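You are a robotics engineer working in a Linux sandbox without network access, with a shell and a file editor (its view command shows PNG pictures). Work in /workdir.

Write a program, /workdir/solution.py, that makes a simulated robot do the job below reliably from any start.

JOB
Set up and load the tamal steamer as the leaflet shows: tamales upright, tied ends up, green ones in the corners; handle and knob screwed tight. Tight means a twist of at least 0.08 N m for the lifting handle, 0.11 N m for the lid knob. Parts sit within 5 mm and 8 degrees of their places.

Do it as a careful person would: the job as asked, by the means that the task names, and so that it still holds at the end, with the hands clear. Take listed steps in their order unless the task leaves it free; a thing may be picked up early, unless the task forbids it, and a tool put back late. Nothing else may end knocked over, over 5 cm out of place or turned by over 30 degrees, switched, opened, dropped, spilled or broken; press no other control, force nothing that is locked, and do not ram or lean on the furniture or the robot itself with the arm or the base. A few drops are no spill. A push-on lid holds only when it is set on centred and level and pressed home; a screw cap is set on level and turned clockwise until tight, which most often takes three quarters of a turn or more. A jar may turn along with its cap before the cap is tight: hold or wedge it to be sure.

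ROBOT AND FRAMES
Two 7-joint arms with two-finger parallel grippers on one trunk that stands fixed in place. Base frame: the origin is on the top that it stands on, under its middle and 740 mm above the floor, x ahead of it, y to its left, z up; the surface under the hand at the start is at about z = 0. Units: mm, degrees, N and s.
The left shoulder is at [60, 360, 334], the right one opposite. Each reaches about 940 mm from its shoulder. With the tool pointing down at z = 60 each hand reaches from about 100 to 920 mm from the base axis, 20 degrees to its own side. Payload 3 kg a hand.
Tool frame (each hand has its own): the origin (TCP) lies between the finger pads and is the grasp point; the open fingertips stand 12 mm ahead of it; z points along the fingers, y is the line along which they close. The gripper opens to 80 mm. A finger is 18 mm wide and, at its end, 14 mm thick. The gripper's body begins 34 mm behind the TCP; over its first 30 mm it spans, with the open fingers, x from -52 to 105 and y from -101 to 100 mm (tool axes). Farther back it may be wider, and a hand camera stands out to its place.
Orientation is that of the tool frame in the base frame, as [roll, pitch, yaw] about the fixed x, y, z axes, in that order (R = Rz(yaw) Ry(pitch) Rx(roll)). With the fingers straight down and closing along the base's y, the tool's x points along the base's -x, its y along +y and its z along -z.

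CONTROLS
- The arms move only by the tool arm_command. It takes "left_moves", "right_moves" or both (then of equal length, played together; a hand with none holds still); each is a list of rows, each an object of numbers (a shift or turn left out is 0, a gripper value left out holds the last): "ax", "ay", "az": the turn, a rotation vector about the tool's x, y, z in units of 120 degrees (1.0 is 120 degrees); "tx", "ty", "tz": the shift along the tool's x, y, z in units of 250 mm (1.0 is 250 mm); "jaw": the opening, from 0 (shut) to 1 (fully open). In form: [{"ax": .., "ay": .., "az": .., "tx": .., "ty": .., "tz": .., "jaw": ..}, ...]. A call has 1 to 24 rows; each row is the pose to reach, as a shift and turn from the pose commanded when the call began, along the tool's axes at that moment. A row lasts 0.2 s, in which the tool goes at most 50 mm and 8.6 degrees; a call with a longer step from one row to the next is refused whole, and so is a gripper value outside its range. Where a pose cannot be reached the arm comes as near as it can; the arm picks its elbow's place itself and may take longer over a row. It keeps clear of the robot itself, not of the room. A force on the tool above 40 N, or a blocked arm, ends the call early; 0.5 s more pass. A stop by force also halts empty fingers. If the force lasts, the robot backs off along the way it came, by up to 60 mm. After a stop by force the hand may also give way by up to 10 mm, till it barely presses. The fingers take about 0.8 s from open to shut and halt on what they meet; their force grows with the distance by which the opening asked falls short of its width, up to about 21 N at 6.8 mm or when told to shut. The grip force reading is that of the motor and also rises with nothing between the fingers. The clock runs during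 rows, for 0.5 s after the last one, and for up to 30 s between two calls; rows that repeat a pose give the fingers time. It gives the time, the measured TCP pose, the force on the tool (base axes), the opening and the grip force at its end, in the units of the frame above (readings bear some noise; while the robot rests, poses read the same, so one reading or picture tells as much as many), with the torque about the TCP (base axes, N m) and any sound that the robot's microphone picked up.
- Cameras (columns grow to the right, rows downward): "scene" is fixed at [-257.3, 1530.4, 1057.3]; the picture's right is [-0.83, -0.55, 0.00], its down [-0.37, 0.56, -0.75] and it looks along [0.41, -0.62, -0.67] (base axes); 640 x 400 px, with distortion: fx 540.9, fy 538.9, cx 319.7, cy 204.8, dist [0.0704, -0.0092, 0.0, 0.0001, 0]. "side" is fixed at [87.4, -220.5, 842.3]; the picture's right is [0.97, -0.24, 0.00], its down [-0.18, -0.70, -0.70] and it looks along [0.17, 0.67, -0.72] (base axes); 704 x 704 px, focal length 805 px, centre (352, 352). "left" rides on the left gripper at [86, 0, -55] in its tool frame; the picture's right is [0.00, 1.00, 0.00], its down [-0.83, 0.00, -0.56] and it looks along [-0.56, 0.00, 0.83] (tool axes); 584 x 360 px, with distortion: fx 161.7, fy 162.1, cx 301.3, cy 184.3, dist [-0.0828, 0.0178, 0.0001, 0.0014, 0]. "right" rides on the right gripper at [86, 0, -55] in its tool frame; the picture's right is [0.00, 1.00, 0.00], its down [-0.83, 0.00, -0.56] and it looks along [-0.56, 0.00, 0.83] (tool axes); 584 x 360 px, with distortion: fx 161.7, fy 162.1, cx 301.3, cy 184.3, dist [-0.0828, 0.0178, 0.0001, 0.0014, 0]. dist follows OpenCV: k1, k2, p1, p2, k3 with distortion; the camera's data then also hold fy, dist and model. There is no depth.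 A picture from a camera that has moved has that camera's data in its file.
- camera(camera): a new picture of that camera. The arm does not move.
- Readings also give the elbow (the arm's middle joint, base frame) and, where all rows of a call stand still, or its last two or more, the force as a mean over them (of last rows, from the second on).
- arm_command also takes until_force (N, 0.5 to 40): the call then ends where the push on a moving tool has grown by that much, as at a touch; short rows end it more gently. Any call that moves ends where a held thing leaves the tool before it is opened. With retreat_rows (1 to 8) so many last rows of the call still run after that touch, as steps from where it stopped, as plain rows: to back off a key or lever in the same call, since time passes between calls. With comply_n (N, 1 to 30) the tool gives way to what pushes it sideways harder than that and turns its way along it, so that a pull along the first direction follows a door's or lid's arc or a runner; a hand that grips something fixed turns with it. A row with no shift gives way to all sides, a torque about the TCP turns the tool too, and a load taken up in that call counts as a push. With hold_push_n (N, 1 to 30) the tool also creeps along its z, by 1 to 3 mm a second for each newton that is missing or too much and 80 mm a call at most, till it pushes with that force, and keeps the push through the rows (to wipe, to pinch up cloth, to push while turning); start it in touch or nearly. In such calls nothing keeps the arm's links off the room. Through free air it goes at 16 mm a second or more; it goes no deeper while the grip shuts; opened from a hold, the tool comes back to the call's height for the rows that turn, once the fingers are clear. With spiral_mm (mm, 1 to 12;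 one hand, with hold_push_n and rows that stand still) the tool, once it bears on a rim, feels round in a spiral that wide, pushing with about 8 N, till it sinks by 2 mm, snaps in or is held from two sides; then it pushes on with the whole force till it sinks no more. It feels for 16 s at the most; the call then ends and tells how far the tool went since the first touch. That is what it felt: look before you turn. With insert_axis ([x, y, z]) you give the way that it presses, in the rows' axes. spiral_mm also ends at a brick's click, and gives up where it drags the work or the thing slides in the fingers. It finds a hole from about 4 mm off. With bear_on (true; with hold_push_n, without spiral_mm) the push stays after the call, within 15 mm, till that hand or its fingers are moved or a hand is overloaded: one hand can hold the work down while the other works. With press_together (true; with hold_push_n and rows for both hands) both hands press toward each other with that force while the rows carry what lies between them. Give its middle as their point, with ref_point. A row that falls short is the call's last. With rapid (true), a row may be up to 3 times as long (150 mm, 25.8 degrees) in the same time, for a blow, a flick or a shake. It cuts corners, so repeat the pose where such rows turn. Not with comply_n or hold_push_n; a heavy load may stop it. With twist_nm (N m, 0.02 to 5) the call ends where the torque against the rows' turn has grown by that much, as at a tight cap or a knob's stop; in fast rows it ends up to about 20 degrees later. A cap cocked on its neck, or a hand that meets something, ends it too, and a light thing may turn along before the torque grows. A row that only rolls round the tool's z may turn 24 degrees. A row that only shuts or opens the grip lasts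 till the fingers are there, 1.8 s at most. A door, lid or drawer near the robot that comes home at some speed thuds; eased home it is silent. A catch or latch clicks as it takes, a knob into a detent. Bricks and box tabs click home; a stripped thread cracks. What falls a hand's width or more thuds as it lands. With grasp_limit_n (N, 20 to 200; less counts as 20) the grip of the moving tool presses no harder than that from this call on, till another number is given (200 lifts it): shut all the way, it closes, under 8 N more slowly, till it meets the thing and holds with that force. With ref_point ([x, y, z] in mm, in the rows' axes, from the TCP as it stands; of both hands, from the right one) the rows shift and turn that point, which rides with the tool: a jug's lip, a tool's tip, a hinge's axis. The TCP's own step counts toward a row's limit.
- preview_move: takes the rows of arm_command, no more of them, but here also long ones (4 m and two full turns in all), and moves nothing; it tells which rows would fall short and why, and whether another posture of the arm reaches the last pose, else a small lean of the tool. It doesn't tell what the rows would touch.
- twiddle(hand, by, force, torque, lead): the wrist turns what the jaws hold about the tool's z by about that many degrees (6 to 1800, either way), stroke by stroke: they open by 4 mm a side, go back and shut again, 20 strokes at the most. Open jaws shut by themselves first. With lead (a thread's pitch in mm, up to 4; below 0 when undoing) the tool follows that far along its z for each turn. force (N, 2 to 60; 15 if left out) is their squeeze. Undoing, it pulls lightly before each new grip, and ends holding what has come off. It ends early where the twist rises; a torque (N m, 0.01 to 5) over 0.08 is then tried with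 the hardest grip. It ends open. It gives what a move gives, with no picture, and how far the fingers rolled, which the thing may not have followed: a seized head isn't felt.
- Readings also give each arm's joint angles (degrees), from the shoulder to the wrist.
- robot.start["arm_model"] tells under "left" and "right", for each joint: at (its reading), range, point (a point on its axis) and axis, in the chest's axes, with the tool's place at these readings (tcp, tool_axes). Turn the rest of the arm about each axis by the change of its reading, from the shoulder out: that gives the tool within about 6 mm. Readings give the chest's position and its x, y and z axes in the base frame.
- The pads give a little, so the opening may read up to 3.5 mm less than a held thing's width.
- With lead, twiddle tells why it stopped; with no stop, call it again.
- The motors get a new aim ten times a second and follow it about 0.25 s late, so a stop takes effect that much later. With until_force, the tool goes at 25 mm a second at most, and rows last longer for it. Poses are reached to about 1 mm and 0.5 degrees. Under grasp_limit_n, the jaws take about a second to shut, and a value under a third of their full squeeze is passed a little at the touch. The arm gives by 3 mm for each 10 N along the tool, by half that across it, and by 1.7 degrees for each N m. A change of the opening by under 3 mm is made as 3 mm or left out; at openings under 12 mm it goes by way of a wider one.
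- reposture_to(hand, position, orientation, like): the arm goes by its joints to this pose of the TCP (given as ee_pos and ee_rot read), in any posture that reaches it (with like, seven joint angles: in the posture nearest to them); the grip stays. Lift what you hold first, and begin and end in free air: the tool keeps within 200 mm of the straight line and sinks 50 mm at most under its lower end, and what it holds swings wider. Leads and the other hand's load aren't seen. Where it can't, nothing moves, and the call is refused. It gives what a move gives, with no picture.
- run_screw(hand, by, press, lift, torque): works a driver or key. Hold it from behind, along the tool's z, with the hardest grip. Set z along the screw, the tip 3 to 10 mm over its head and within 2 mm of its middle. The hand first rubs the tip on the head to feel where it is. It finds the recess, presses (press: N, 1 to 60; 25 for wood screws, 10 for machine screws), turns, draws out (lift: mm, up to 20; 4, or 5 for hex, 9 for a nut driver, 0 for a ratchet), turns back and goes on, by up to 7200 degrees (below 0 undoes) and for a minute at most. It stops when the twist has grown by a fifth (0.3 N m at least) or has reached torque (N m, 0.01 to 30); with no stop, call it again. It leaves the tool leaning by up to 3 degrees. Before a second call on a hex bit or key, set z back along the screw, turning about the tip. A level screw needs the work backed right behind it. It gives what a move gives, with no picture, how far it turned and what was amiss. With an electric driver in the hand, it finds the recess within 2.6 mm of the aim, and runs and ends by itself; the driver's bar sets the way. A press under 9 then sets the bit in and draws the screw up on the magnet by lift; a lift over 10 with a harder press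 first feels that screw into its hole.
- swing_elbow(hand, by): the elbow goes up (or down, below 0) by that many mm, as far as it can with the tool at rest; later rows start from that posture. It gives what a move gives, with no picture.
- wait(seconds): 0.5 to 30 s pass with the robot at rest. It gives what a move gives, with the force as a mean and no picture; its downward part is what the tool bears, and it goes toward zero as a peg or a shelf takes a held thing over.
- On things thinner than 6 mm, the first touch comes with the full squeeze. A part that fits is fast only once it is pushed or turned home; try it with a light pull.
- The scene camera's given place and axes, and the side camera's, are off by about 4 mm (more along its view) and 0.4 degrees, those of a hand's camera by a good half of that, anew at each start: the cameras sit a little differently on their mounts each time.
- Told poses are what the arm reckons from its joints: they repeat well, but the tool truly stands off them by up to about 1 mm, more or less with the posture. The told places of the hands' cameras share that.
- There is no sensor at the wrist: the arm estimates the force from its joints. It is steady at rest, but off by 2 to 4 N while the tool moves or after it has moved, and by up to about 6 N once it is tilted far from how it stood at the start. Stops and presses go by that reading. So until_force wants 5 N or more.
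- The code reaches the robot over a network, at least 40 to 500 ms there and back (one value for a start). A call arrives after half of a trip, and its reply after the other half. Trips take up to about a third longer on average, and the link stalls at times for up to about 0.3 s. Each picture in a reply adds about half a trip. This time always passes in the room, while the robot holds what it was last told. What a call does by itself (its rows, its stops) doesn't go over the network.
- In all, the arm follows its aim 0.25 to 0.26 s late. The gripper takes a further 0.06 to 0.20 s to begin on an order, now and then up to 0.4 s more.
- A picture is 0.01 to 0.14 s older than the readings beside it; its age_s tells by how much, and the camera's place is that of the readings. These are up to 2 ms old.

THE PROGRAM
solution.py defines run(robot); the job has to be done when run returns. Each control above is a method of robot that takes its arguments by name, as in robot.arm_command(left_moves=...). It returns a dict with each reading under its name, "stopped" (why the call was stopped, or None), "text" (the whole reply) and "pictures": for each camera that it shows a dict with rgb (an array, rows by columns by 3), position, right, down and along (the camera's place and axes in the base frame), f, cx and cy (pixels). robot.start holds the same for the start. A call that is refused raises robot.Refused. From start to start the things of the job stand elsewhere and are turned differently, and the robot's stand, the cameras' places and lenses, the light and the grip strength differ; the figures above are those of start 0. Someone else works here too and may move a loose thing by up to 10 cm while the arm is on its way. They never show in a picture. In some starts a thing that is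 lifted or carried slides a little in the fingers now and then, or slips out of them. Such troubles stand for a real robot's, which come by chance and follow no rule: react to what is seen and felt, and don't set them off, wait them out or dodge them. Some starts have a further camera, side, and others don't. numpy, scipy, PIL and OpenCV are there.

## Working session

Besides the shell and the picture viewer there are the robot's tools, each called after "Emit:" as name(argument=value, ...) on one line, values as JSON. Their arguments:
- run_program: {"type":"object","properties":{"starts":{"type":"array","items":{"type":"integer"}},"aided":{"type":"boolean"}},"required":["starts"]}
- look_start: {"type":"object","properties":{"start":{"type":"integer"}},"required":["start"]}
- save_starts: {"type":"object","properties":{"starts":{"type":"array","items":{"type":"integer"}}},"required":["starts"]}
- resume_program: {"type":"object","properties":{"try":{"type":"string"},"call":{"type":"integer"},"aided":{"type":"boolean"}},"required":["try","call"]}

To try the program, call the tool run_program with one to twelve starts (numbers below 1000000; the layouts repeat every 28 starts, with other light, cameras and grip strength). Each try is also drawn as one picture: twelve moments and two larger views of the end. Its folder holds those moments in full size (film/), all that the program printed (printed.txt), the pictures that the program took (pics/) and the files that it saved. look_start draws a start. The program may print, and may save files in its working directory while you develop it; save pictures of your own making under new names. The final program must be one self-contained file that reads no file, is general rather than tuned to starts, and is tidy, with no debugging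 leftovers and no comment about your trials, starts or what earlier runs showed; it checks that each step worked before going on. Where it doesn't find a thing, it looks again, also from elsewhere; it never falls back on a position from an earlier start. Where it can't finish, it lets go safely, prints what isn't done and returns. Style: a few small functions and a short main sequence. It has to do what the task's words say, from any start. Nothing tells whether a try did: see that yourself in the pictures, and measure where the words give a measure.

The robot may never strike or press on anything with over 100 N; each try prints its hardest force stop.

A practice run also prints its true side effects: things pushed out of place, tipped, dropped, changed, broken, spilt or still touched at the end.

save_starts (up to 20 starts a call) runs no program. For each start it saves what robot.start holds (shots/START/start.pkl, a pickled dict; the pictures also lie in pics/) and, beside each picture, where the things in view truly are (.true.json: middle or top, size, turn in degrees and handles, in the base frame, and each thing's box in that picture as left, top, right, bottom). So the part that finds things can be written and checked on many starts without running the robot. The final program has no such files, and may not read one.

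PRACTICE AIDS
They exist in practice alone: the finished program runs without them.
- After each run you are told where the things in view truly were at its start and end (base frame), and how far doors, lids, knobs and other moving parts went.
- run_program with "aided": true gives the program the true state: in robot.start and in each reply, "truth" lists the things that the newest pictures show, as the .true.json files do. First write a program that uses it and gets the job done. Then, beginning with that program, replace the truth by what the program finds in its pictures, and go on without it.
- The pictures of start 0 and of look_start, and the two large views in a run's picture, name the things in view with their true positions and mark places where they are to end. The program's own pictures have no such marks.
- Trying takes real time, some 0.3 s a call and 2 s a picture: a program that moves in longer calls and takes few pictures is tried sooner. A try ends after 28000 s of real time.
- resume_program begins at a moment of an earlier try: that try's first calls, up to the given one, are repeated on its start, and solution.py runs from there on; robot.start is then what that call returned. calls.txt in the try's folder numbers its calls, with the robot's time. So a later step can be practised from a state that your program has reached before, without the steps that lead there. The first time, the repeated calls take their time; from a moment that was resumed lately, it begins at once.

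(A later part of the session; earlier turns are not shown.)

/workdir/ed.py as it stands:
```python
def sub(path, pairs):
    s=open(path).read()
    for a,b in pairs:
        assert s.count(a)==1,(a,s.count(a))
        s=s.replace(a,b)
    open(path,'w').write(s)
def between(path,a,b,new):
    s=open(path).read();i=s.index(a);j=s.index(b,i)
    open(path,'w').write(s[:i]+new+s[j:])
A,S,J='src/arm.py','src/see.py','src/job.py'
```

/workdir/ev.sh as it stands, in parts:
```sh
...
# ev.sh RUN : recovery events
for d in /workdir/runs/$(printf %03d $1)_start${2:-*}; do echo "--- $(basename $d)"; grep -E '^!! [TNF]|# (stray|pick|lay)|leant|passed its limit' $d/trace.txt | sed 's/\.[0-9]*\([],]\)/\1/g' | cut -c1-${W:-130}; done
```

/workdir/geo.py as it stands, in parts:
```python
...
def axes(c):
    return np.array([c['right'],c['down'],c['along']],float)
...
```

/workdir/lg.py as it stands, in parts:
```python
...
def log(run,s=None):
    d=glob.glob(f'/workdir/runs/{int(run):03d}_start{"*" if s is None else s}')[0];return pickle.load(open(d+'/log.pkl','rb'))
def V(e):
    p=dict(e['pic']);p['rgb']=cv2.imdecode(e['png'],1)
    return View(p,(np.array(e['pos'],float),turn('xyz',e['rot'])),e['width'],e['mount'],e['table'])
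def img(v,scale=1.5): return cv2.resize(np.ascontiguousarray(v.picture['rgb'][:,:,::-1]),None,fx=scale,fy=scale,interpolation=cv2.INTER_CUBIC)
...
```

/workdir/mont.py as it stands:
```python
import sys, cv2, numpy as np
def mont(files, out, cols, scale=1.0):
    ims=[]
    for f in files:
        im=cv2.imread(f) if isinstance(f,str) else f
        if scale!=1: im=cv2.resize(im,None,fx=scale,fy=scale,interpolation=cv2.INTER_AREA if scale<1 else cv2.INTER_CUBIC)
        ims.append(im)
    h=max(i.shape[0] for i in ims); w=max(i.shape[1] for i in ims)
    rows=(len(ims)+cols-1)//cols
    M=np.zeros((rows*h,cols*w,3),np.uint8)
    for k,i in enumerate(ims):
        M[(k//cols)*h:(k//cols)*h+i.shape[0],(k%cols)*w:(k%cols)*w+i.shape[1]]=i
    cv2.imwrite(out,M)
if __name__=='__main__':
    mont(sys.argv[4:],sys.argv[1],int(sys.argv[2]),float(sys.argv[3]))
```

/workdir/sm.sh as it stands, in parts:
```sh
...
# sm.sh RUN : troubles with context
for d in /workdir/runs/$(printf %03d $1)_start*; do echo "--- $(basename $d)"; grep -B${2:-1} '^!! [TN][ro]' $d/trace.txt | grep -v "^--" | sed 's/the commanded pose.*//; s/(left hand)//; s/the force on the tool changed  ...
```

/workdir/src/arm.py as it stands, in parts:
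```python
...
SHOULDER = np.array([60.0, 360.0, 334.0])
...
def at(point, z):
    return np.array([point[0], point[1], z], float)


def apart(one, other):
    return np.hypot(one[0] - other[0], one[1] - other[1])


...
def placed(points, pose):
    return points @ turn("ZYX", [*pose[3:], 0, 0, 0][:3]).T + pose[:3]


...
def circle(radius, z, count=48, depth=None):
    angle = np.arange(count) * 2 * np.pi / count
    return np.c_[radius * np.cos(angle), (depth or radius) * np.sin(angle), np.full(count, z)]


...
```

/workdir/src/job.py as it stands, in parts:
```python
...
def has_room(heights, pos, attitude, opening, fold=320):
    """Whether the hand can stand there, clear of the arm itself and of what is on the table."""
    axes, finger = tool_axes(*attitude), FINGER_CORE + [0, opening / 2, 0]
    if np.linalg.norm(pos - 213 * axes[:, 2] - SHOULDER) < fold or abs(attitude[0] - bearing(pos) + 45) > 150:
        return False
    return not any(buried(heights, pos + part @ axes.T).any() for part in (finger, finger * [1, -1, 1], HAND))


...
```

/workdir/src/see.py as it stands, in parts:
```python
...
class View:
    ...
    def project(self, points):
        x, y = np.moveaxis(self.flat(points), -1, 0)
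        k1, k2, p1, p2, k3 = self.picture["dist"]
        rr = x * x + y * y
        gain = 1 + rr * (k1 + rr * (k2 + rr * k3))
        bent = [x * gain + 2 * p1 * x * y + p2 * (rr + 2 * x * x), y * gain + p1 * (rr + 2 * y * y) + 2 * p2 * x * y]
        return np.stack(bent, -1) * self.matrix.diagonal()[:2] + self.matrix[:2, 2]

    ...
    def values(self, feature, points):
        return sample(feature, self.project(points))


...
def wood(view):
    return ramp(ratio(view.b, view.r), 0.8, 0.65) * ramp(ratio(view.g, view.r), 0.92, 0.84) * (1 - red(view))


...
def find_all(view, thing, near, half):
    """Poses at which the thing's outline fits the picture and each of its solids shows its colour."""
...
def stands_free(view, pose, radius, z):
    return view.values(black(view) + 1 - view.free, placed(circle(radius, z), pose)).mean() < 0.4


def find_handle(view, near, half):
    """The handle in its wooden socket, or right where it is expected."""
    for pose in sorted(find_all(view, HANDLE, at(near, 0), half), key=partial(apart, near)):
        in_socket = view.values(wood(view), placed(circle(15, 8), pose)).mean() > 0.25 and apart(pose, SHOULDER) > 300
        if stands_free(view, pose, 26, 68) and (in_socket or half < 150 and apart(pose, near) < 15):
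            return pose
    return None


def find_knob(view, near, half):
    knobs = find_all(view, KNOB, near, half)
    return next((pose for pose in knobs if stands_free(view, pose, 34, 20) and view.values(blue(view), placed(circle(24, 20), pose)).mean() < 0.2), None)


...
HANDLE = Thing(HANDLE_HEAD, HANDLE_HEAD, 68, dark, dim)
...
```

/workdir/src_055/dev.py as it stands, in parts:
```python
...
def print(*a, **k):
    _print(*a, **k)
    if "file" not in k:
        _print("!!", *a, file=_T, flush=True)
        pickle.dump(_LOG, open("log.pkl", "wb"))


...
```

Emit:
run_program(starts=[0,2,3,4,6,7,8,9,10,12,14,19], aided=true)

```text
start 0: the program ran to its end; ended at 178 s after 117 calls; force stops 0; side effects: ts knob on the floor; picture: runs/057_start0/film.png
truly, at the start (base frame, mm): tamal steamer pot middle [358.0, 552.0, 49.0], turned -101.0 degrees; steaming rack middle [178.0, 944.0, 25.0], turned -111.0 degrees; silver divider middle [340.0, 734.0, 33.0], turned 0.0 degrees; red divider middle [340.0, 802.0, 33.0], turned 0.0 degrees; silver divider middle [340.0, 700.0, 33.0], turned 0.0 degrees; red divider middle [340.0, 768.0, 33.0], turned 0.0 degrees; banana-leaf tamal middle [378.0, 365.0, 28.0], turned -93.0 degrees; banana-leaf tamal middle [379.0, 300.0, 28.0], turned -88.0 degrees; banana-leaf tamal middle [380.0, 227.0, 28.0], turned -91.0 degrees; banana-leaf tamal middle [380.0, 161.0, 28.0], turned -86.0 degrees; corn-husk tamal middle [243.0, 369.0, 28.0], turned -87.0 degrees; corn-husk tamal middle [244.0, 295.0, 28.0], turned -92.0 degrees; corn-husk tamal middle [245.0, 228.0, 28.0], turned -89.0 degrees; corn-husk tamal middle [245.0, 153.0, 28.0], turned -94.0 degrees; domed steamer lid middle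 [491.0, 951.0, 34.0], turned -107.0 degrees; lifting handle middle [195.0, 780.0, 39.0], turned -90.0 degrees
truly, at the end (base frame, mm): tamal steamer pot middle [358.0, 552.0, 49.0], turned -101.0 degrees; steaming rack middle [178.0, 944.0, 25.0], turned -111.0 degrees; silver divider middle [340.0, 734.0, 33.0], turned 0.0 degrees; red divider middle [343.0, 802.0, 33.0], turned 0.0 degrees; silver divider middle [340.0, 700.0, 33.0], turned 0.0 degrees; red divider middle [340.0, 768.0, 33.0], turned 0.0 degrees; banana-leaf tamal middle [378.0, 365.0, 28.0], turned -93.0 degrees; banana-leaf tamal middle [379.0, 300.0, 28.0], turned -88.0 degrees; banana-leaf tamal middle [380.0, 227.0, 28.0], turned -91.0 degrees; banana-leaf tamal middle [380.0, 161.0, 28.0], turned -86.0 degrees; corn-husk tamal middle [243.0, 369.0, 28.0], turned -87.0 degrees; corn-husk tamal middle [244.0, 295.0, 28.0], turned -92.0 degrees; corn-husk tamal middle [245.0, 228.0, 28.0], turned -89.0 degrees; corn-husk tamal middle [245.0, 153.0, 28.0], turned -94.0 degrees; domed steamer lid middle [483.0, 946.0, 34.0], turned -107.0 degrees; lifting handle middle [196.0, 780.0, 39.0], turned -87.0 degrees
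handle let go on purpose
lid let go on purpose
knob let go on purpose
knob the arm fell short of a pose

start 2: the program crashed; ended at 73 s after 51 calls; force stops 0; side effects: none; picture: runs/057_start2/film.png
truly, at the start (base frame, mm): tamal steamer pot middle [303.0, 570.0, 49.0], turned -94.0 degrees; steaming rack middle [141.0, 923.0, 25.0], turned -125.0 degrees; silver divider middle [340.0, 734.0, 33.0], turned 0.0 degrees; red divider middle [340.0, 802.0, 33.0], turned 0.0 degrees; silver divider middle [340.0, 700.0, 33.0], turned 0.0 degrees; red divider middle [340.0, 768.0, 33.0], turned 0.0 degrees; banana-leaf tamal middle [368.0, 403.0, 28.0], turned -90.0 degrees; banana-leaf tamal middle [372.0, 337.0, 28.0], turned -85.0 degrees; banana-leaf tamal middle [375.0, 265.0, 28.0], turned -88.0 degrees; banana-leaf tamal middle [378.0, 199.0, 28.0], turned -83.0 degrees; corn-husk tamal middle [233.0, 401.0, 28.0], turned -84.0 degrees; corn-husk tamal middle [237.0, 327.0, 28.0], turned -89.0 degrees; corn-husk tamal middle [240.0, 260.0, 28.0], turned -86.0 degrees; corn-husk tamal middle [244.0, 185.0, 28.0], turned -91.0 degrees; domed steamer lid middle [530.0, 940.0, 34.0], turned -71.0 degrees; lifting handle middle [195.0, 780.0, 39.0], turned -90.0 degrees
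truly, at the end (base frame, mm): tamal steamer pot middle [303.0, 570.0, 49.0], turned -94.0 degrees; steaming rack middle [141.0, 923.0, 25.0], turned -125.0 degrees; silver divider middle [340.0, 734.0, 33.0], turned 0.0 degrees; red divider middle [340.0, 802.0, 33.0], turned 0.0 degrees; silver divider middle [340.0, 700.0, 33.0], turned 0.0 degrees; red divider middle [340.0, 768.0, 33.0], turned 0.0 degrees; banana-leaf tamal middle [368.0, 403.0, 28.0], turned -90.0 degrees; banana-leaf tamal middle [372.0, 337.0, 28.0], turned -85.0 degrees; banana-leaf tamal middle [375.0, 265.0, 28.0], turned -88.0 degrees; banana-leaf tamal middle [378.0, 199.0, 28.0], turned -83.0 degrees; corn-husk tamal middle [233.0, 401.0, 28.0], turned -84.0 degrees; corn-husk tamal middle [237.0, 327.0, 28.0], turned -89.0 degrees; corn-husk tamal middle [240.0, 260.0, 28.0], turned -86.0 degrees; corn-husk tamal middle [244.0, 185.0, 28.0], turned -91.0 degrees; domed steamer lid middle [530.0, 940.0, 34.0], turned -71.0 degrees; lifting handle middle [195.0, 780.0, 39.0], turned -90.0 degrees
handle it was lost from sight
Traceback (most recent call last):
  File "solution.py", line 1437, in run
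    _run(robot)
    ~~~~^^^^^^^
  File "solution.py", line 1473, in _run
    locate(arm, site, STRAY_LID, [arm.let_go])
    ~~~~~~^^^^^^^^^^^^^^^^^^^^^^^^^^^^^^^^^^^^
  File "solution.py", line 871, in locate
    views, yaws = [], (0, -90) if near[0] < 470 else (-90, -150)
                                  ~~~~^^^
TypeError: 'NoneType' object is not subscriptable

start 3: the program crashed; ended at 74 s after 49 calls; force stops 0; side effects: none; picture: runs/057_start3/film.png
truly, at the start (base frame, mm): tamal steamer pot middle [356.0, 555.0, 49.0], turned -88.0 degrees; steaming rack middle [220.0, 939.0, 25.0], turned -105.0 degrees; silver divider middle [340.0, 734.0, 33.0], turned 0.0 degrees; red divider middle [340.0, 802.0, 33.0], turned 0.0 degrees; silver divider middle [340.0, 700.0, 33.0], turned 0.0 degrees; red divider middle [340.0, 768.0, 33.0], turned 0.0 degrees; banana-leaf tamal middle [409.0, 369.0, 28.0], turned -95.0 degrees; banana-leaf tamal middle [407.0, 304.0, 28.0], turned -90.0 degrees; banana-leaf tamal middle [405.0, 231.0, 28.0], turned -93.0 degrees; banana-leaf tamal middle [403.0, 165.0, 28.0], turned -88.0 degrees; corn-husk tamal middle [274.0, 378.0, 28.0], turned -89.0 degrees; corn-husk tamal middle [272.0, 304.0, 28.0], turned -94.0 degrees; corn-husk tamal middle [270.0, 237.0, 28.0], turned -91.0 degrees; corn-husk tamal middle [268.0, 163.0, 28.0], turned -96.0 degrees; domed steamer lid middle [449.0, 933.0, 34.0], turned -95.0 degrees; lifting handle middle [195.0, 780.0, 39.0], turned -90.0 degrees
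truly, at the end (base frame, mm): tamal steamer pot middle [356.0, 555.0, 49.0], turned -88.0 degrees; steaming rack middle [220.0, 939.0, 25.0], turned -105.0 degrees; silver divider middle [340.0, 734.0, 33.0], turned 0.0 degrees; red divider middle [340.0, 802.0, 33.0], turned 0.0 degrees; silver divider middle [340.0, 700.0, 33.0], turned 0.0 degrees; red divider middle [340.0, 768.0, 33.0], turned 0.0 degrees; banana-leaf tamal middle [409.0, 369.0, 28.0], turned -95.0 degrees; banana-leaf tamal middle [407.0, 304.0, 28.0], turned -90.0 degrees; banana-leaf tamal middle [405.0, 231.0, 28.0], turned -93.0 degrees; banana-leaf tamal middle [403.0, 165.0, 28.0], turned -88.0 degrees; corn-husk tamal middle [274.0, 378.0, 28.0], turned -89.0 degrees; corn-husk tamal middle [272.0, 304.0, 28.0], turned -94.0 degrees; corn-husk tamal middle [270.0, 237.0, 28.0], turned -91.0 degrees; corn-husk tamal middle [268.0, 163.0, 28.0], turned -96.0 degrees; domed steamer lid middle [449.0, 933.0, 34.0], turned -95.0 degrees; lifting handle middle [195.0, 780.0, 39.0], turned -90.0 degrees
handle the grip missed
Traceback (most recent call last):
  File "solution.py", line 1437, in run
    _run(robot)
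    ~~~~^^^^^^^
  File "solution.py", line 1473, in _run
    locate(arm, site, STRAY_LID, [arm.let_go])
    ~~~~~~^^^^^^^^^^^^^^^^^^^^^^^^^^^^^^^^^^^^
  File "solution.py", line 871, in locate
    views, yaws = [], (0, -90) if near[0] < 470 else (-90, -150)
                                  ~~~~^^^
TypeError: 'NoneType' object is not subscriptable

start 4: the program ran to its end; ended at 164 s after 115 calls; force stops 1, the hardest at 40 N; side effects: none; picture: runs/057_start4/film.png
truly, at the start (base frame, mm): tamal steamer pot middle [298.0, 534.0, 49.0], turned -88.0 degrees; steaming rack middle [258.0, 926.0, 25.0], turned -94.0 degrees; silver divider middle [340.0, 734.0, 33.0], turned 0.0 degrees; red divider middle [340.0, 802.0, 33.0], turned 0.0 degrees; silver divider middle [340.0, 700.0, 33.0], turned 0.0 degrees; red divider middle [340.0, 768.0, 33.0], turned 0.0 degrees; banana-leaf tamal middle [401.0, 339.0, 28.0], turned -104.0 degrees; banana-leaf tamal middle [389.0, 274.0, 28.0], turned -99.0 degrees; banana-leaf tamal middle [375.0, 203.0, 28.0], turned -102.0 degrees; banana-leaf tamal middle [362.0, 139.0, 28.0], turned -97.0 degrees; corn-husk tamal middle [270.0, 370.0, 28.0], turned -98.0 degrees; corn-husk tamal middle [255.0, 297.0, 28.0], turned -103.0 degrees; corn-husk tamal middle [243.0, 230.0, 28.0], turned -100.0 degrees; corn-husk tamal middle [228.0, 158.0, 28.0], turned -105.0 degrees; domed steamer lid middle [490.0, 932.0, 34.0], turned -100.0 degrees; lifting handle middle [195.0, 780.0, 39.0], turned -90.0 degrees
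truly, at the end (base frame, mm): tamal steamer pot middle [300.0, 532.0, 49.0], turned -89.0 degrees; steaming rack middle [258.0, 926.0, 25.0], turned -94.0 degrees; silver divider middle [340.0, 734.0, 33.0], turned 0.0 degrees; red divider middle [340.0, 802.0, 33.0], turned 0.0 degrees; silver divider middle [340.0, 700.0, 33.0], turned 0.0 degrees; red divider middle [340.0, 768.0, 33.0], turned 0.0 degrees; banana-leaf tamal middle [401.0, 339.0, 28.0], turned -104.0 degrees; banana-leaf tamal middle [389.0, 274.0, 28.0], turned -99.0 degrees; banana-leaf tamal middle [375.0, 203.0, 28.0], turned -102.0 degrees; banana-leaf tamal middle [362.0, 139.0, 28.0], turned -97.0 degrees; corn-husk tamal middle [270.0, 370.0, 28.0], turned -98.0 degrees; corn-husk tamal middle [255.0, 297.0, 28.0], turned -103.0 degrees; corn-husk tamal middle [243.0, 230.0, 28.0], turned -100.0 degrees; corn-husk tamal middle [228.0, 158.0, 28.0], turned -105.0 degrees; domed steamer lid middle [479.0, 959.0, 34.0], turned -100.0 degrees; lifting handle middle [245.0, 649.0, 37.0], turned -73.0 degrees
handle let go on purpose
lid let go on purpose
knob the hand met something on its way

start 6: the program ran to its end; ended at 210 s after 124 calls; force stops 0; side effects: none; picture: runs/057_start6/film.png
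truly, at the start (base frame, mm): tamal steamer pot middle [354.0, 587.0, 49.0], turned -90.0 degrees; steaming rack middle [268.0, 967.0, 25.0], turned -70.0 degrees; silver divider middle [340.0, 734.0, 33.0], turned 0.0 degrees; red divider middle [340.0, 802.0, 33.0], turned 0.0 degrees; silver divider middle [340.0, 700.0, 33.0], turned 0.0 degrees; red divider middle [340.0, 768.0, 33.0], turned 0.0 degrees; banana-leaf tamal middle [411.0, 335.0, 28.0], turned -115.0 degrees; banana-leaf tamal middle [386.0, 274.0, 28.0], turned -110.0 degrees; banana-leaf tamal middle [359.0, 207.0, 28.0], turned -113.0 degrees; banana-leaf tamal middle [334.0, 146.0, 28.0], turned -108.0 degrees; corn-husk tamal middle [288.0, 391.0, 28.0], turned -109.0 degrees; corn-husk tamal middle [260.0, 322.0, 28.0], turned -114.0 degrees; corn-husk tamal middle [234.0, 259.0, 28.0], turned -111.0 degrees; corn-husk tamal middle [206.0, 191.0, 28.0], turned -116.0 degrees; domed steamer lid middle [490.0, 952.0, 34.0], turned -97.0 degrees; lifting handle middle [195.0, 780.0, 39.0], turned -90.0 degrees
truly, at the end (base frame, mm): tamal steamer pot middle [354.0, 587.0, 49.0], turned -90.0 degrees; steaming rack middle [268.0, 967.0, 25.0], turned -70.0 degrees; silver divider middle [340.0, 734.0, 33.0], turned 0.0 degrees; red divider middle [342.0, 803.0, 33.0], turned 0.0 degrees; silver divider middle [340.0, 700.0, 33.0], turned 0.0 degrees; red divider middle [340.0, 766.0, 33.0], turned 0.0 degrees; banana-leaf tamal middle [411.0, 335.0, 28.0], turned -115.0 degrees; banana-leaf tamal middle [386.0, 274.0, 28.0], turned -110.0 degrees; banana-leaf tamal middle [359.0, 207.0, 28.0], turned -113.0 degrees; banana-leaf tamal middle [334.0, 146.0, 28.0], turned -108.0 degrees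; corn-husk tamal middle [288.0, 391.0, 28.0], turned -109.0 degrees; corn-husk tamal middle [260.0, 322.0, 28.0], turned -114.0 degrees; corn-husk tamal middle [234.0, 259.0, 28.0], turned -111.0 degrees; corn-husk tamal middle [206.0, 191.0, 28.0], turned -116.0 degrees; domed steamer lid middle [435.0, 724.0, 85.0], turned -98.0 degrees; lifting handle middle [205.0, 808.0, 18.0], turned -22.0 degrees
handle let go on purpose
lid let go on purpose
knob let go on purpose

start 7: the program crashed; ended at 80 s after 46 calls; force stops 0; side effects: none; picture: runs/057_start7/film.png
truly, at the start (base frame, mm): tamal steamer pot middle [299.0, 551.0, 49.0], turned -89.0 degrees; steaming rack middle [199.0, 957.0, 25.0], turned -116.0 degrees; silver divider middle [340.0, 734.0, 33.0], turned 0.0 degrees; red divider middle [340.0, 802.0, 33.0], turned 0.0 degrees; silver divider middle [340.0, 700.0, 33.0], turned 0.0 degrees; red divider middle [340.0, 768.0, 33.0], turned 0.0 degrees; banana-leaf tamal middle [353.0, 377.0, 28.0], turned -91.0 degrees; banana-leaf tamal middle [356.0, 312.0, 28.0], turned -86.0 degrees; banana-leaf tamal middle [358.0, 239.0, 28.0], turned -89.0 degrees; banana-leaf tamal middle [361.0, 174.0, 28.0], turned -84.0 degrees; corn-husk tamal middle [218.0, 377.0, 28.0], turned -85.0 degrees; corn-husk tamal middle [221.0, 303.0, 28.0], turned -90.0 degrees; corn-husk tamal middle [223.0, 236.0, 28.0], turned -87.0 degrees; corn-husk tamal middle [226.0, 162.0, 28.0], turned -92.0 degrees; domed steamer lid middle [523.0, 943.0, 34.0], turned -71.0 degrees; lifting handle middle [195.0, 780.0, 39.0], turned -90.0 degrees
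truly, at the end (base frame, mm): tamal steamer pot middle [299.0, 551.0, 49.0], turned -89.0 degrees; steaming rack middle [199.0, 957.0, 25.0], turned -116.0 degrees; silver divider middle [340.0, 734.0, 33.0], turned 0.0 degrees; red divider middle [340.0, 802.0, 33.0], turned 0.0 degrees; silver divider middle [340.0, 700.0, 33.0], turned 0.0 degrees; red divider middle [340.0, 768.0, 33.0], turned 0.0 degrees; banana-leaf tamal middle [353.0, 377.0, 28.0], turned -91.0 degrees; banana-leaf tamal middle [356.0, 312.0, 28.0], turned -86.0 degrees; banana-leaf tamal middle [358.0, 239.0, 28.0], turned -89.0 degrees; banana-leaf tamal middle [361.0, 174.0, 28.0], turned -84.0 degrees; corn-husk tamal middle [218.0, 377.0, 28.0], turned -85.0 degrees; corn-husk tamal middle [221.0, 303.0, 28.0], turned -90.0 degrees; corn-husk tamal middle [223.0, 236.0, 28.0], turned -87.0 degrees; corn-husk tamal middle [226.0, 162.0, 28.0], turned -92.0 degrees; domed steamer lid middle [523.0, 943.0, 34.0], turned -71.0 degrees; lifting handle middle [195.0, 780.0, 39.0], turned -90.0 degrees
handle it was lost from sight
Traceback (most recent call last):
  File "solution.py", line 1437, in run
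    _run(robot)
    ~~~~^^^^^^^
  File "solution.py", line 1473, in _run
    locate(arm, site, STRAY_LID, [arm.let_go])
    ~~~~~~^^^^^^^^^^^^^^^^^^^^^^^^^^^^^^^^^^^^
  File "solution.py", line 871, in locate
    views, yaws = [], (0, -90) if near[0] < 470 else (-90, -150)
                                  ~~~~^^^
TypeError: 'NoneType' object is not subscriptable

start 8: the program ran to its end; ended at 195 s after 132 calls; force stops 0; side effects: none; picture: runs/057_start8/film.png
truly, at the start (base frame, mm): tamal steamer pot middle [369.0, 535.0, 49.0], turned -85.0 degrees; steaming rack middle [259.0, 922.0, 25.0], turned -102.0 degrees; silver divider middle [340.0, 734.0, 33.0], turned 0.0 degrees; red divider middle [340.0, 802.0, 33.0], turned 0.0 degrees; silver divider middle [340.0, 700.0, 33.0], turned 0.0 degrees; red divider middle [340.0, 768.0, 33.0], turned 0.0 degrees; banana-leaf tamal middle [384.0, 357.0, 28.0], turned -83.0 degrees; banana-leaf tamal middle [395.0, 292.0, 28.0], turned -78.0 degrees; banana-leaf tamal middle [408.0, 220.0, 28.0], turned -81.0 degrees; banana-leaf tamal middle [419.0, 156.0, 28.0], turned -76.0 degrees; corn-husk tamal middle [250.0, 338.0, 28.0], turned -77.0 degrees; corn-husk tamal middle [263.0, 265.0, 28.0], turned -82.0 degrees; corn-husk tamal middle [275.0, 199.0, 28.0], turned -79.0 degrees; corn-husk tamal middle [287.0, 126.0, 28.0], turned -84.0 degrees; domed steamer lid middle [519.0, 949.0, 34.0], turned -102.0 degrees; lifting handle middle [195.0, 780.0, 39.0], turned -90.0 degrees
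truly, at the end (base frame, mm): tamal steamer pot middle [369.0, 535.0, 49.0], turned -85.0 degrees; steaming rack middle [259.0, 922.0, 25.0], turned -102.0 degrees; silver divider middle [340.0, 734.0, 33.0], turned 0.0 degrees; red divider middle [340.0, 802.0, 33.0], turned 0.0 degrees; silver divider middle [340.0, 700.0, 33.0], turned 0.0 degrees; red divider middle [340.0, 768.0, 33.0], turned 0.0 degrees; banana-leaf tamal middle [384.0, 357.0, 28.0], turned -83.0 degrees; banana-leaf tamal middle [395.0, 292.0, 28.0], turned -78.0 degrees; banana-leaf tamal middle [408.0, 220.0, 28.0], turned -81.0 degrees; banana-leaf tamal middle [419.0, 156.0, 28.0], turned -76.0 degrees; corn-husk tamal middle [250.0, 338.0, 28.0], turned -77.0 degrees; corn-husk tamal middle [263.0, 265.0, 28.0], turned -82.0 degrees; corn-husk tamal middle [275.0, 199.0, 28.0], turned -79.0 degrees; corn-husk tamal middle [287.0, 126.0, 28.0], turned -84.0 degrees; domed steamer lid middle [496.0, 912.0, 34.0], turned -102.0 degrees; lifting handle middle [238.0, 689.0, 11.0], turned 82.0 degrees
handle let go on purpose
lid let go on purpose
knob let go on purpose

start 9: the program ran to its end; ended at 194 s after 149 calls; force stops 0; side effects: none; picture: runs/057_start9/film.png
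truly, at the start (base frame, mm): tamal steamer pot middle [369.0, 575.0, 49.0], turned -92.0 degrees; steaming rack middle [238.0, 915.0, 25.0], turned -103.0 degrees; silver divider middle [340.0, 734.0, 33.0], turned 0.0 degrees; red divider middle [340.0, 802.0, 33.0], turned 0.0 degrees; silver divider middle [340.0, 700.0, 33.0], turned 0.0 degrees; red divider middle [340.0, 768.0, 33.0], turned 0.0 degrees; banana-leaf tamal middle [361.0, 372.0, 28.0], turned -103.0 degrees; banana-leaf tamal middle [350.0, 307.0, 28.0], turned -98.0 degrees; banana-leaf tamal middle [338.0, 236.0, 28.0], turned -101.0 degrees; banana-leaf tamal middle [327.0, 171.0, 28.0], turned -96.0 degrees; corn-husk tamal middle [229.0, 400.0, 28.0], turned -97.0 degrees; corn-husk tamal middle [216.0, 326.0, 28.0], turned -102.0 degrees; corn-husk tamal middle [205.0, 260.0, 28.0], turned -99.0 degrees; corn-husk tamal middle [193.0, 187.0, 28.0], turned -104.0 degrees; domed steamer lid middle [473.0, 976.0, 34.0], turned -92.0 degrees; lifting handle middle [195.0, 780.0, 39.0], turned -90.0 degrees
truly, at the end (base frame, mm): tamal steamer pot middle [369.0, 575.0, 49.0], turned -92.0 degrees; steaming rack middle [238.0, 915.0, 25.0], turned -103.0 degrees; silver divider middle [340.0, 734.0, 33.0], turned 0.0 degrees; red divider middle [338.0, 800.0, 33.0], turned 0.0 degrees; silver divider middle [340.0, 701.0, 33.0], turned 0.0 degrees; red divider middle [340.0, 768.0, 33.0], turned 0.0 degrees; banana-leaf tamal middle [361.0, 372.0, 28.0], turned -103.0 degrees; banana-leaf tamal middle [350.0, 307.0, 28.0], turned -98.0 degrees; banana-leaf tamal middle [338.0, 236.0, 28.0], turned -101.0 degrees; banana-leaf tamal middle [327.0, 171.0, 28.0], turned -96.0 degrees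; corn-husk tamal middle [229.0, 400.0, 28.0], turned -97.0 degrees; corn-husk tamal middle [216.0, 326.0, 28.0], turned -102.0 degrees; corn-husk tamal middle [205.0, 260.0, 28.0], turned -99.0 degrees; corn-husk tamal middle [193.0, 187.0, 28.0], turned -104.0 degrees; domed steamer lid middle [431.0, 762.0, 65.0], turned -99.0 degrees; lifting handle middle [199.0, 790.0, 40.0], turned -89.0 degrees
handle let go on purpose
lid let go on purpose
knob the fingers met something

start 10: the program crashed; ended at 68 s after 45 calls; force stops 0; side effects: none; picture: runs/057_start10/film.png
truly, at the start (base frame, mm): tamal steamer pot middle [310.0, 559.0, 49.0], turned -92.0 degrees; steaming rack middle [218.0, 961.0, 25.0], turned -59.0 degrees; silver divider middle [340.0, 734.0, 33.0], turned 0.0 degrees; red divider middle [340.0, 802.0, 33.0], turned 0.0 degrees; silver divider middle [340.0, 700.0, 33.0], turned 0.0 degrees; red divider middle [340.0, 768.0, 33.0], turned 0.0 degrees; banana-leaf tamal middle [347.0, 375.0, 28.0], turned -76.0 degrees; banana-leaf tamal middle [366.0, 312.0, 28.0], turned -71.0 degrees; banana-leaf tamal middle [387.0, 243.0, 28.0], turned -74.0 degrees; banana-leaf tamal middle [405.0, 180.0, 28.0], turned -69.0 degrees; corn-husk tamal middle [216.0, 341.0, 28.0], turned -70.0 degrees; corn-husk tamal middle [237.0, 270.0, 28.0], turned -75.0 degrees; corn-husk tamal middle [257.0, 206.0, 28.0], turned -72.0 degrees; corn-husk tamal middle [278.0, 134.0, 28.0], turned -77.0 degrees; domed steamer lid middle [553.0, 850.0, 34.0], turned -99.0 degrees; lifting handle middle [195.0, 780.0, 39.0], turned -90.0 degrees
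truly, at the end (base frame, mm): tamal steamer pot middle [310.0, 559.0, 49.0], turned -92.0 degrees; steaming rack middle [218.0, 961.0, 25.0], turned -59.0 degrees; silver divider middle [340.0, 734.0, 33.0], turned 0.0 degrees; red divider middle [340.0, 802.0, 33.0], turned 0.0 degrees; silver divider middle [340.0, 700.0, 33.0], turned 0.0 degrees; red divider middle [340.0, 768.0, 33.0], turned 0.0 degrees; banana-leaf tamal middle [347.0, 375.0, 28.0], turned -76.0 degrees; banana-leaf tamal middle [366.0, 312.0, 28.0], turned -71.0 degrees; banana-leaf tamal middle [387.0, 243.0, 28.0], turned -74.0 degrees; banana-leaf tamal middle [405.0, 180.0, 28.0], turned -69.0 degrees; corn-husk tamal middle [216.0, 341.0, 28.0], turned -70.0 degrees; corn-husk tamal middle [237.0, 270.0, 28.0], turned -75.0 degrees; corn-husk tamal middle [257.0, 206.0, 28.0], turned -72.0 degrees; corn-husk tamal middle [278.0, 134.0, 28.0], turned -77.0 degrees; domed steamer lid middle [553.0, 850.0, 34.0], turned -99.0 degrees; lifting handle middle [195.0, 780.0, 39.0], turned -90.0 degrees
handle it was lost from sight
Traceback (most recent call last):
  File "solution.py", line 1437, in run
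    _run(robot)
    ~~~~^^^^^^^
  File "solution.py", line 1473, in _run
    locate(arm, site, STRAY_LID, [arm.let_go])
    ~~~~~~^^^^^^^^^^^^^^^^^^^^^^^^^^^^^^^^^^^^
  File "solution.py", line 871, in locate
    views, yaws = [], (0, -90) if near[0] < 470 else (-90, -150)
                                  ~~~~^^^
TypeError: 'NoneType' object is not subscriptable

start 12: the program ran to its end; ended at 181 s after 113 calls; force stops 0; side effects: none; picture: runs/057_start12/film.png
truly, at the start (base frame, mm): tamal steamer pot middle [363.0, 572.0, 49.0], turned -90.0 degrees; steaming rack middle [182.0, 941.0, 25.0], turned -95.0 degrees; silver divider middle [340.0, 734.0, 33.0], turned 0.0 degrees; red divider middle [340.0, 802.0, 33.0], turned 0.0 degrees; silver divider middle [340.0, 700.0, 33.0], turned 0.0 degrees; red divider middle [340.0, 768.0, 33.0], turned 0.0 degrees; banana-leaf tamal middle [422.0, 348.0, 28.0], turned -109.0 degrees; banana-leaf tamal middle [404.0, 284.0, 28.0], turned -104.0 degrees; banana-leaf tamal middle [384.0, 215.0, 28.0], turned -107.0 degrees; banana-leaf tamal middle [365.0, 152.0, 28.0], turned -102.0 degrees; corn-husk tamal middle [293.0, 390.0, 28.0], turned -103.0 degrees; corn-husk tamal middle [273.0, 319.0, 28.0], turned -108.0 degrees; corn-husk tamal middle [254.0, 254.0, 28.0], turned -105.0 degrees; corn-husk tamal middle [234.0, 182.0, 28.0], turned -110.0 degrees; domed steamer lid middle [578.0, 900.0, 34.0], turned -120.0 degrees; lifting handle middle [195.0, 780.0, 39.0], turned -90.0 degrees
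truly, at the end (base frame, mm): tamal steamer pot middle [363.0, 572.0, 49.0], turned -90.0 degrees; steaming rack middle [182.0, 941.0, 25.0], turned -95.0 degrees; silver divider middle [340.0, 734.0, 33.0], turned 0.0 degrees; red divider middle [340.0, 802.0, 33.0], turned 0.0 degrees; silver divider middle [340.0, 699.0, 33.0], turned 0.0 degrees; red divider middle [340.0, 768.0, 33.0], turned 0.0 degrees; banana-leaf tamal middle [422.0, 348.0, 28.0], turned -109.0 degrees; banana-leaf tamal middle [404.0, 284.0, 28.0], turned -104.0 degrees; banana-leaf tamal middle [384.0, 215.0, 28.0], turned -107.0 degrees; banana-leaf tamal middle [365.0, 152.0, 28.0], turned -102.0 degrees; corn-husk tamal middle [293.0, 390.0, 28.0], turned -103.0 degrees; corn-husk tamal middle [273.0, 319.0, 28.0], turned -108.0 degrees; corn-husk tamal middle [254.0, 254.0, 28.0], turned -105.0 degrees; corn-husk tamal middle [234.0, 182.0, 28.0], turned -110.0 degrees; domed steamer lid middle [533.0, 897.0, 34.0], turned -120.0 degrees; lifting handle middle [130.0, 704.0, 11.0], turned -153.0 degrees
handle let go on purpose
lid let go on purpose
lid the arm fell short of a pose
knob let go on purpose

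start 14: the program ran to its end; ended at 159 s after 112 calls; force stops 0; side effects: none; picture: runs/057_start14/film.png
truly, at the start (base frame, mm): tamal steamer pot middle [307.0, 540.0, 49.0], turned -89.0 degrees; steaming rack middle [187.0, 937.0, 25.0], turned -74.0 degrees; silver divider middle [340.0, 734.0, 33.0], turned 0.0 degrees; red divider middle [340.0, 802.0, 33.0], turned 0.0 degrees; silver divider middle [340.0, 700.0, 33.0], turned 0.0 degrees; red divider middle [340.0, 768.0, 33.0], turned 0.0 degrees; banana-leaf tamal middle [394.0, 359.0, 28.0], turned -93.0 degrees; banana-leaf tamal middle [395.0, 293.0, 28.0], turned -88.0 degrees; banana-leaf tamal middle [395.0, 221.0, 28.0], turned -91.0 degrees; banana-leaf tamal middle [396.0, 155.0, 28.0], turned -86.0 degrees; corn-husk tamal middle [259.0, 363.0, 28.0], turned -87.0 degrees; corn-husk tamal middle [260.0, 289.0, 28.0], turned -92.0 degrees; corn-husk tamal middle [260.0, 221.0, 28.0], turned -89.0 degrees; corn-husk tamal middle [261.0, 147.0, 28.0], turned -94.0 degrees; domed steamer lid middle [476.0, 940.0, 34.0], turned -92.0 degrees; lifting handle middle [195.0, 780.0, 39.0], turned -90.0 degrees
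truly, at the end (base frame, mm): tamal steamer pot middle [308.0, 539.0, 49.0], turned -90.0 degrees; steaming rack middle [187.0, 937.0, 25.0], turned -74.0 degrees; silver divider middle [348.0, 733.0, 33.0], turned 0.0 degrees; red divider middle [340.0, 802.0, 33.0], turned 0.0 degrees; silver divider middle [340.0, 700.0, 33.0], turned 0.0 degrees; red divider middle [340.0, 770.0, 33.0], turned 0.0 degrees; banana-leaf tamal middle [394.0, 359.0, 28.0], turned -93.0 degrees; banana-leaf tamal middle [395.0, 293.0, 28.0], turned -88.0 degrees; banana-leaf tamal middle [395.0, 221.0, 28.0], turned -91.0 degrees; banana-leaf tamal middle [396.0, 155.0, 28.0], turned -86.0 degrees; corn-husk tamal middle [259.0, 363.0, 28.0], turned -87.0 degrees; corn-husk tamal middle [260.0, 289.0, 28.0], turned -92.0 degrees; corn-husk tamal middle [260.0, 221.0, 28.0], turned -89.0 degrees; corn-husk tamal middle [261.0, 147.0, 28.0], turned -94.0 degrees; domed steamer lid middle [371.0, 692.0, 111.0], turned -99.0 degrees; lifting handle middle [259.0, 634.0, 37.0], turned -75.0 degrees
handle let go on purpose
lid let go on purpose
knob let go on purpose
knob the arm fell short of a pose

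start 19: the program ran to its end; ended at 172 s after 118 calls; force stops 0; side effects: none; picture: runs/057_start19/film.png
truly, at the start (base frame, mm): tamal steamer pot middle [298.0, 583.0, 49.0], turned -85.0 degrees; steaming rack middle [265.0, 979.0, 25.0], turned -94.0 degrees; silver divider middle [340.0, 784.0, 33.0], turned 0.0 degrees; red divider middle [340.0, 852.0, 33.0], turned 0.0 degrees; silver divider middle [340.0, 750.0, 33.0], turned 0.0 degrees; red divider middle [340.0, 818.0, 33.0], turned 0.0 degrees; banana-leaf tamal middle [400.0, 381.0, 28.0], turned -97.0 degrees; banana-leaf tamal middle [396.0, 315.0, 28.0], turned -92.0 degrees; banana-leaf tamal middle [391.0, 243.0, 28.0], turned -95.0 degrees; banana-leaf tamal middle [387.0, 177.0, 28.0], turned -90.0 degrees; corn-husk tamal middle [265.0, 395.0, 28.0], turned -91.0 degrees; corn-husk tamal middle [261.0, 320.0, 28.0], turned -96.0 degrees; corn-husk tamal middle [257.0, 253.0, 28.0], turned -93.0 degrees; corn-husk tamal middle [252.0, 179.0, 28.0], turned -98.0 degrees; domed steamer lid middle [478.0, 1006.0, 34.0], turned -101.0 degrees; lifting handle middle [195.0, 830.0, 39.0], turned -90.0 degrees
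truly, at the end (base frame, mm): tamal steamer pot middle [248.0, 598.0, 49.0], turned -84.0 degrees; steaming rack middle [265.0, 979.0, 25.0], turned -94.0 degrees; silver divider middle [340.0, 784.0, 33.0], turned 0.0 degrees; red divider middle [340.0, 852.0, 33.0], turned 0.0 degrees; silver divider middle [340.0, 752.0, 33.0], turned 0.0 degrees; red divider middle [340.0, 818.0, 33.0], turned 0.0 degrees; banana-leaf tamal middle [400.0, 381.0, 28.0], turned -97.0 degrees; banana-leaf tamal middle [396.0, 315.0, 28.0], turned -92.0 degrees; banana-leaf tamal middle [391.0, 243.0, 28.0], turned -95.0 degrees; banana-leaf tamal middle [387.0, 177.0, 28.0], turned -90.0 degrees; corn-husk tamal middle [265.0, 395.0, 28.0], turned -91.0 degrees; corn-husk tamal middle [261.0, 320.0, 28.0], turned -96.0 degrees; corn-husk tamal middle [257.0, 253.0, 28.0], turned -93.0 degrees; corn-husk tamal middle [252.0, 179.0, 28.0], turned -98.0 degrees; domed steamer lid middle [460.0, 1026.0, 34.0], turned -101.0 degrees; lifting handle middle [196.0, 830.0, 39.0], turned -96.0 degrees
handle let go on purpose
lid let go on purpose
knob the fingers met something
```

```bash
cd /workdir; for s in 2 3 7 10; do grep "# close" runs/057_start$s/trace.txt | tail -4 | tr '\n' ' '; echo; done; for s in 0 4 9 12 14 19; do echo "-- $s"; grep -B2 -E '^!! (knob|lid) the' runs/057_start$s/trace.txt | sed 's/the commanded pose.*//; s/(left hand)//; s/the force on the tool changed by as much as was asked/touch/' | cut -c1-170; grep "# close" runs/057_start$s/trace.txt | tail -1; done; python3 - <<'E'
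from lg import *
for s in [0,4,6,8,9,12,14,19]:
    L=log(57,s)
    for name,key in (('handle','handle'),('lid','lid'),('knob','knob')):
        es=[e for e in L if e['step']=='sample '+name]
        ts=[t for e in es for t in e['truth'] if key in t['name'] and (key!='lid' or 'knob' not in t['name'])]
        print(s,name,len(es),ts and (ts[-1]['centre'],ts[-1]['tilt']), es and 'site' in es[-1] and es[-1]['site']['near'].round())
E
```

```text
   # close [398.51, 781.05, 0.0, 0.0]    # close None    # close [386.74, 783.38, 0.0, 0.0]    # close None 
   # close [339.73, 783.75, 0.0, -0.02]    # close [199.46, 744.93, 0.0, 0.0]    # close [199.94, 733.18, 0.0, 0.0]    # close [199.42, 729.07, 0.0, 0.0] 
   # close [338.89, 786.32, 0.0, 0.19]    # close None    # close None    # close None 
   # close [340.23, 784.22, 0.0, 0.23]    # close None    # close None    # close None 
-- 0
173 l straighten_elbow<look_down n1 340.4,936.4,269.1 y84 l25 F 1.5,2.1,-0.9 T -0.18 w 54.7 0.1 q -37,45,-46,72,32,101,3
178 l travel<look_down n12 442.6,935.2,218.0 y38 l30 F -0.2,-0.5,-0.6 T -0.12 w 79.6 0.0 q -56,65,8,30,-15,114,-16
!! knob the arm fell short of a pose
   # close [145.98, 648.21, 0.0, 0.0]
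-- 4
138 l send<travel n11 236.0,644.2,210.0 y78 l25 F 0.4,3.4,-0.1 T 0.07 w 70.0 0.0 q -31,-14,-31,149,1,67,18
140 l send<travel n4 236.2,644.1,105.7 y78 l25 F -3.2,2.7,4.6 T 0.19 w 69.6 0.1 q -28,4,-32,151,13,50,6 stopped in row 4 : the force on the tool passed its limit at 40 N 
!! knob the hand met something on its way
   # close [489.55, 932.68, 0.0, 0.0]
-- 9
170 l send<lower n5 182.8,828.3,32.1 y124 l-0 F 0.2,-0.6,3.1 T 0.23 w 51.8 0.4 q -69,25,-5,139,9,16,43 stopped in row 5 : touch; 
171 l send<lower n2 183.3,828.6,32.1 y124 l-0 F 0.1,0.8,3.5 T 0.13 w 51.8 0.1 q -69,25,-5,138,9,16,42 stopped in row 2 : touch; 
!! knob the fingers met something
   # close [182.62, 828.3, 0.0, 0.0]
-- 12
   look 25
138 l travel<look_down n12 504.4,984.0,176.0 y-20 l34 F 0.0,-0.7,1.8 T 0.01 w 79.4 0.0 q -38,74,-29,28,-4,92,-70
!! lid the arm fell short of a pose
   # close [106.6, 621.09, 0.0, 0.0]
-- 14
156 l recover<_run n1 340.1,933.9,235.8 y84 l25 F -0.3,0.0,-0.4 T 0.05 w 54.4 0.1 q -47,40,-27,76,22,93,8
159 l travel<look_down n12 450.0,934.4,200.6 y34 l30 F -0.6,0.2,0.8 T 0.08 w 80.0 0.2 q -47,69,-18,28,5,113,-24
!! knob the arm fell short of a pose
   # close [128.46, 577.47, 0.0, 0.0]
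-- 19
154 l send<lower n5 215.0,732.0,35.8 y87 l25 F 0.5,-2.9,1.2 T -0.13 w 51.9 0.1 q -56,23,-12,137,18,45,4 stopped in row 4 : touch; 
155 l send<lower n3 215.1,731.8,34.7 y87 l24 F 1.0,-1.8,-0.2 T -0.09 w 51.9 0.0 q -56,24,-12,137,18,45,3 stopped in row 3 : touch; 
!! knob the fingers met something
   # close [214.9, 732.4, 0.0, 0.0]
0 handle 8 ([196.0, 780.0, 39.0], 0) [196. 781. 209.]
0 lid 7 ([483.0, 946.0, 34.0], 0) [491. 951. 209.]
0 knob 0 [] []
4 handle 8 ([245.0, 649.0, 37.0], 0) [293. 531. 209.]
4 lid 7 ([479.0, 959.0, 34.0], 0) [489. 933. 210.]
4 knob 7 [] [489. 933. 210.]
6 handle 8 ([206.0, 796.0, 20.0], 103) [197. 779. 210.]
6 lid 8 ([435.0, 724.0, 85.0], 43) [356. 586. 209.]
6 knob 8 [] [176. 691. 210.]
8 handle 8 ([238.0, 689.0, 11.0], 86) [364. 532. 209.]
8 lid 8 ([496.0, 912.0, 34.0], 0) [368. 536. 210.]
8 knob 6 [] [131. 608. 210.]
9 handle 8 ([199.0, 790.0, 40.0], 20) [196. 781. 209.]
9 lid 8 ([431.0, 762.0, 65.0], 22) [368. 576. 209.]
9 knob 8 [] [368. 576. 209.]
12 handle 8 ([130.0, 704.0, 11.0], 86) [358. 570. 210.]
12 lid 2 ([533.0, 897.0, 34.0], 0) False
12 knob 6 [] [107. 622. 210.]
14 handle 8 ([259.0, 634.0, 37.0], 0) [301. 536. 210.]
14 lid 8 ([371.0, 693.0, 111.0], 16) [306. 540. 210.]
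14 knob 0 [] []
19 handle 8 ([196.0, 830.0, 39.0], 0) [195. 830. 210.]
19 lid 5 ([460.0, 1026.0, 34.0], 0) [ 477. 1006.  210.]
19 knob 5 [] [ 477. 1006.  210.]
```

```bash
cd /workdir; python3 - <<'E'
from ed import *
between(S,'def find_handle','def find_knob','''def find_handle(view, near, half):
    """The handle in its wooden socket, or right where it is expected."""
    for pose in find_all(view, HANDLE, at(near, 0), half):
        in_socket = view.values(wood(view), placed(circle(15, 8), pose)).mean() > 0.25 and apart(pose, SHOULDER) > 300
        if stands_free(view, pose, 26, 68) and (in_socket or half < 150 and apart(pose, near) < 15):
            return pose
    return None


''')
sub(J,[('if np.linalg.norm(pos - 213 * axes[:, 2] - SHOULDER) < fold or','if not fold < np.linalg.norm(pos - 213 * axes[:, 2] - SHOULDER) < 770 or'),
('"""Whether the hand can stand there, clear of','"""Whether the hand can stand there, within reach, clear of')])
E
cat > g1.py <<'E'
from lg import *
import pickle
out=[]
for run,ss in [(57,[0,4,6,8,9,12,14,19])]:
  for s in ss:
    L=log(run,s)
    for name in ('handle','lid','knob'):
        es=[e for e in L if e['step']=='sample '+name]
        if not es or 'site' not in es[-1]: continue
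        T={k:next((t for e in es[::-1] for t in e['truth'] if k in t['name']),None) for k in ('handle','lid')}
        out.append(dict(id=f'{run}/{s}/{name}',name=name,es=es,site=es[-1]['site'],truth=T))
for run,s in [(56,1),(56,5)]:
    L=log(run,s);groups=[];cur=[]
    import itertools
    es=[e for e in L if e['step']=='the lifting handle']
    print([ (k,len(list(g))) for k,g in itertools.groupby([e['tag'] for e in es])][:12])
pickle.dump(out,open('rounds.pkl','wb'));print(len(out))
def crop(e,c,half=60,sc=4):
    v=V(e);p=v.project(np.array([c],float))[0];im=img(v,sc)
    im=cv2.copyMakeBorder(im,half*sc,half*sc,half*sc,half*sc,0)
    x,y=np.int32(np.clip(p,0,[584,360])*sc);return im[y:y+2*half*sc,x:x+2*half*sc]
ims=[crop(o['es'][k],o['truth']['handle']['centre'],38,3) for o in out if o['name']=='handle' for k in (0,3,5)]
mont(ims,'v/a.png',6)
E
python3 g1.py
```

```text
[('look_down', 1), ('close_in', 1), ('look_down', 77), ('close_in', 5), ('look_down', 61)]
[('look_down', 1), ('close_in', 4), ('look_down', 50), ('close_in', 1), ('look_down', 11), ('close_in', 3), ('look_down', 91), ('close_in', 3), ('look_down', 1)]
21
```

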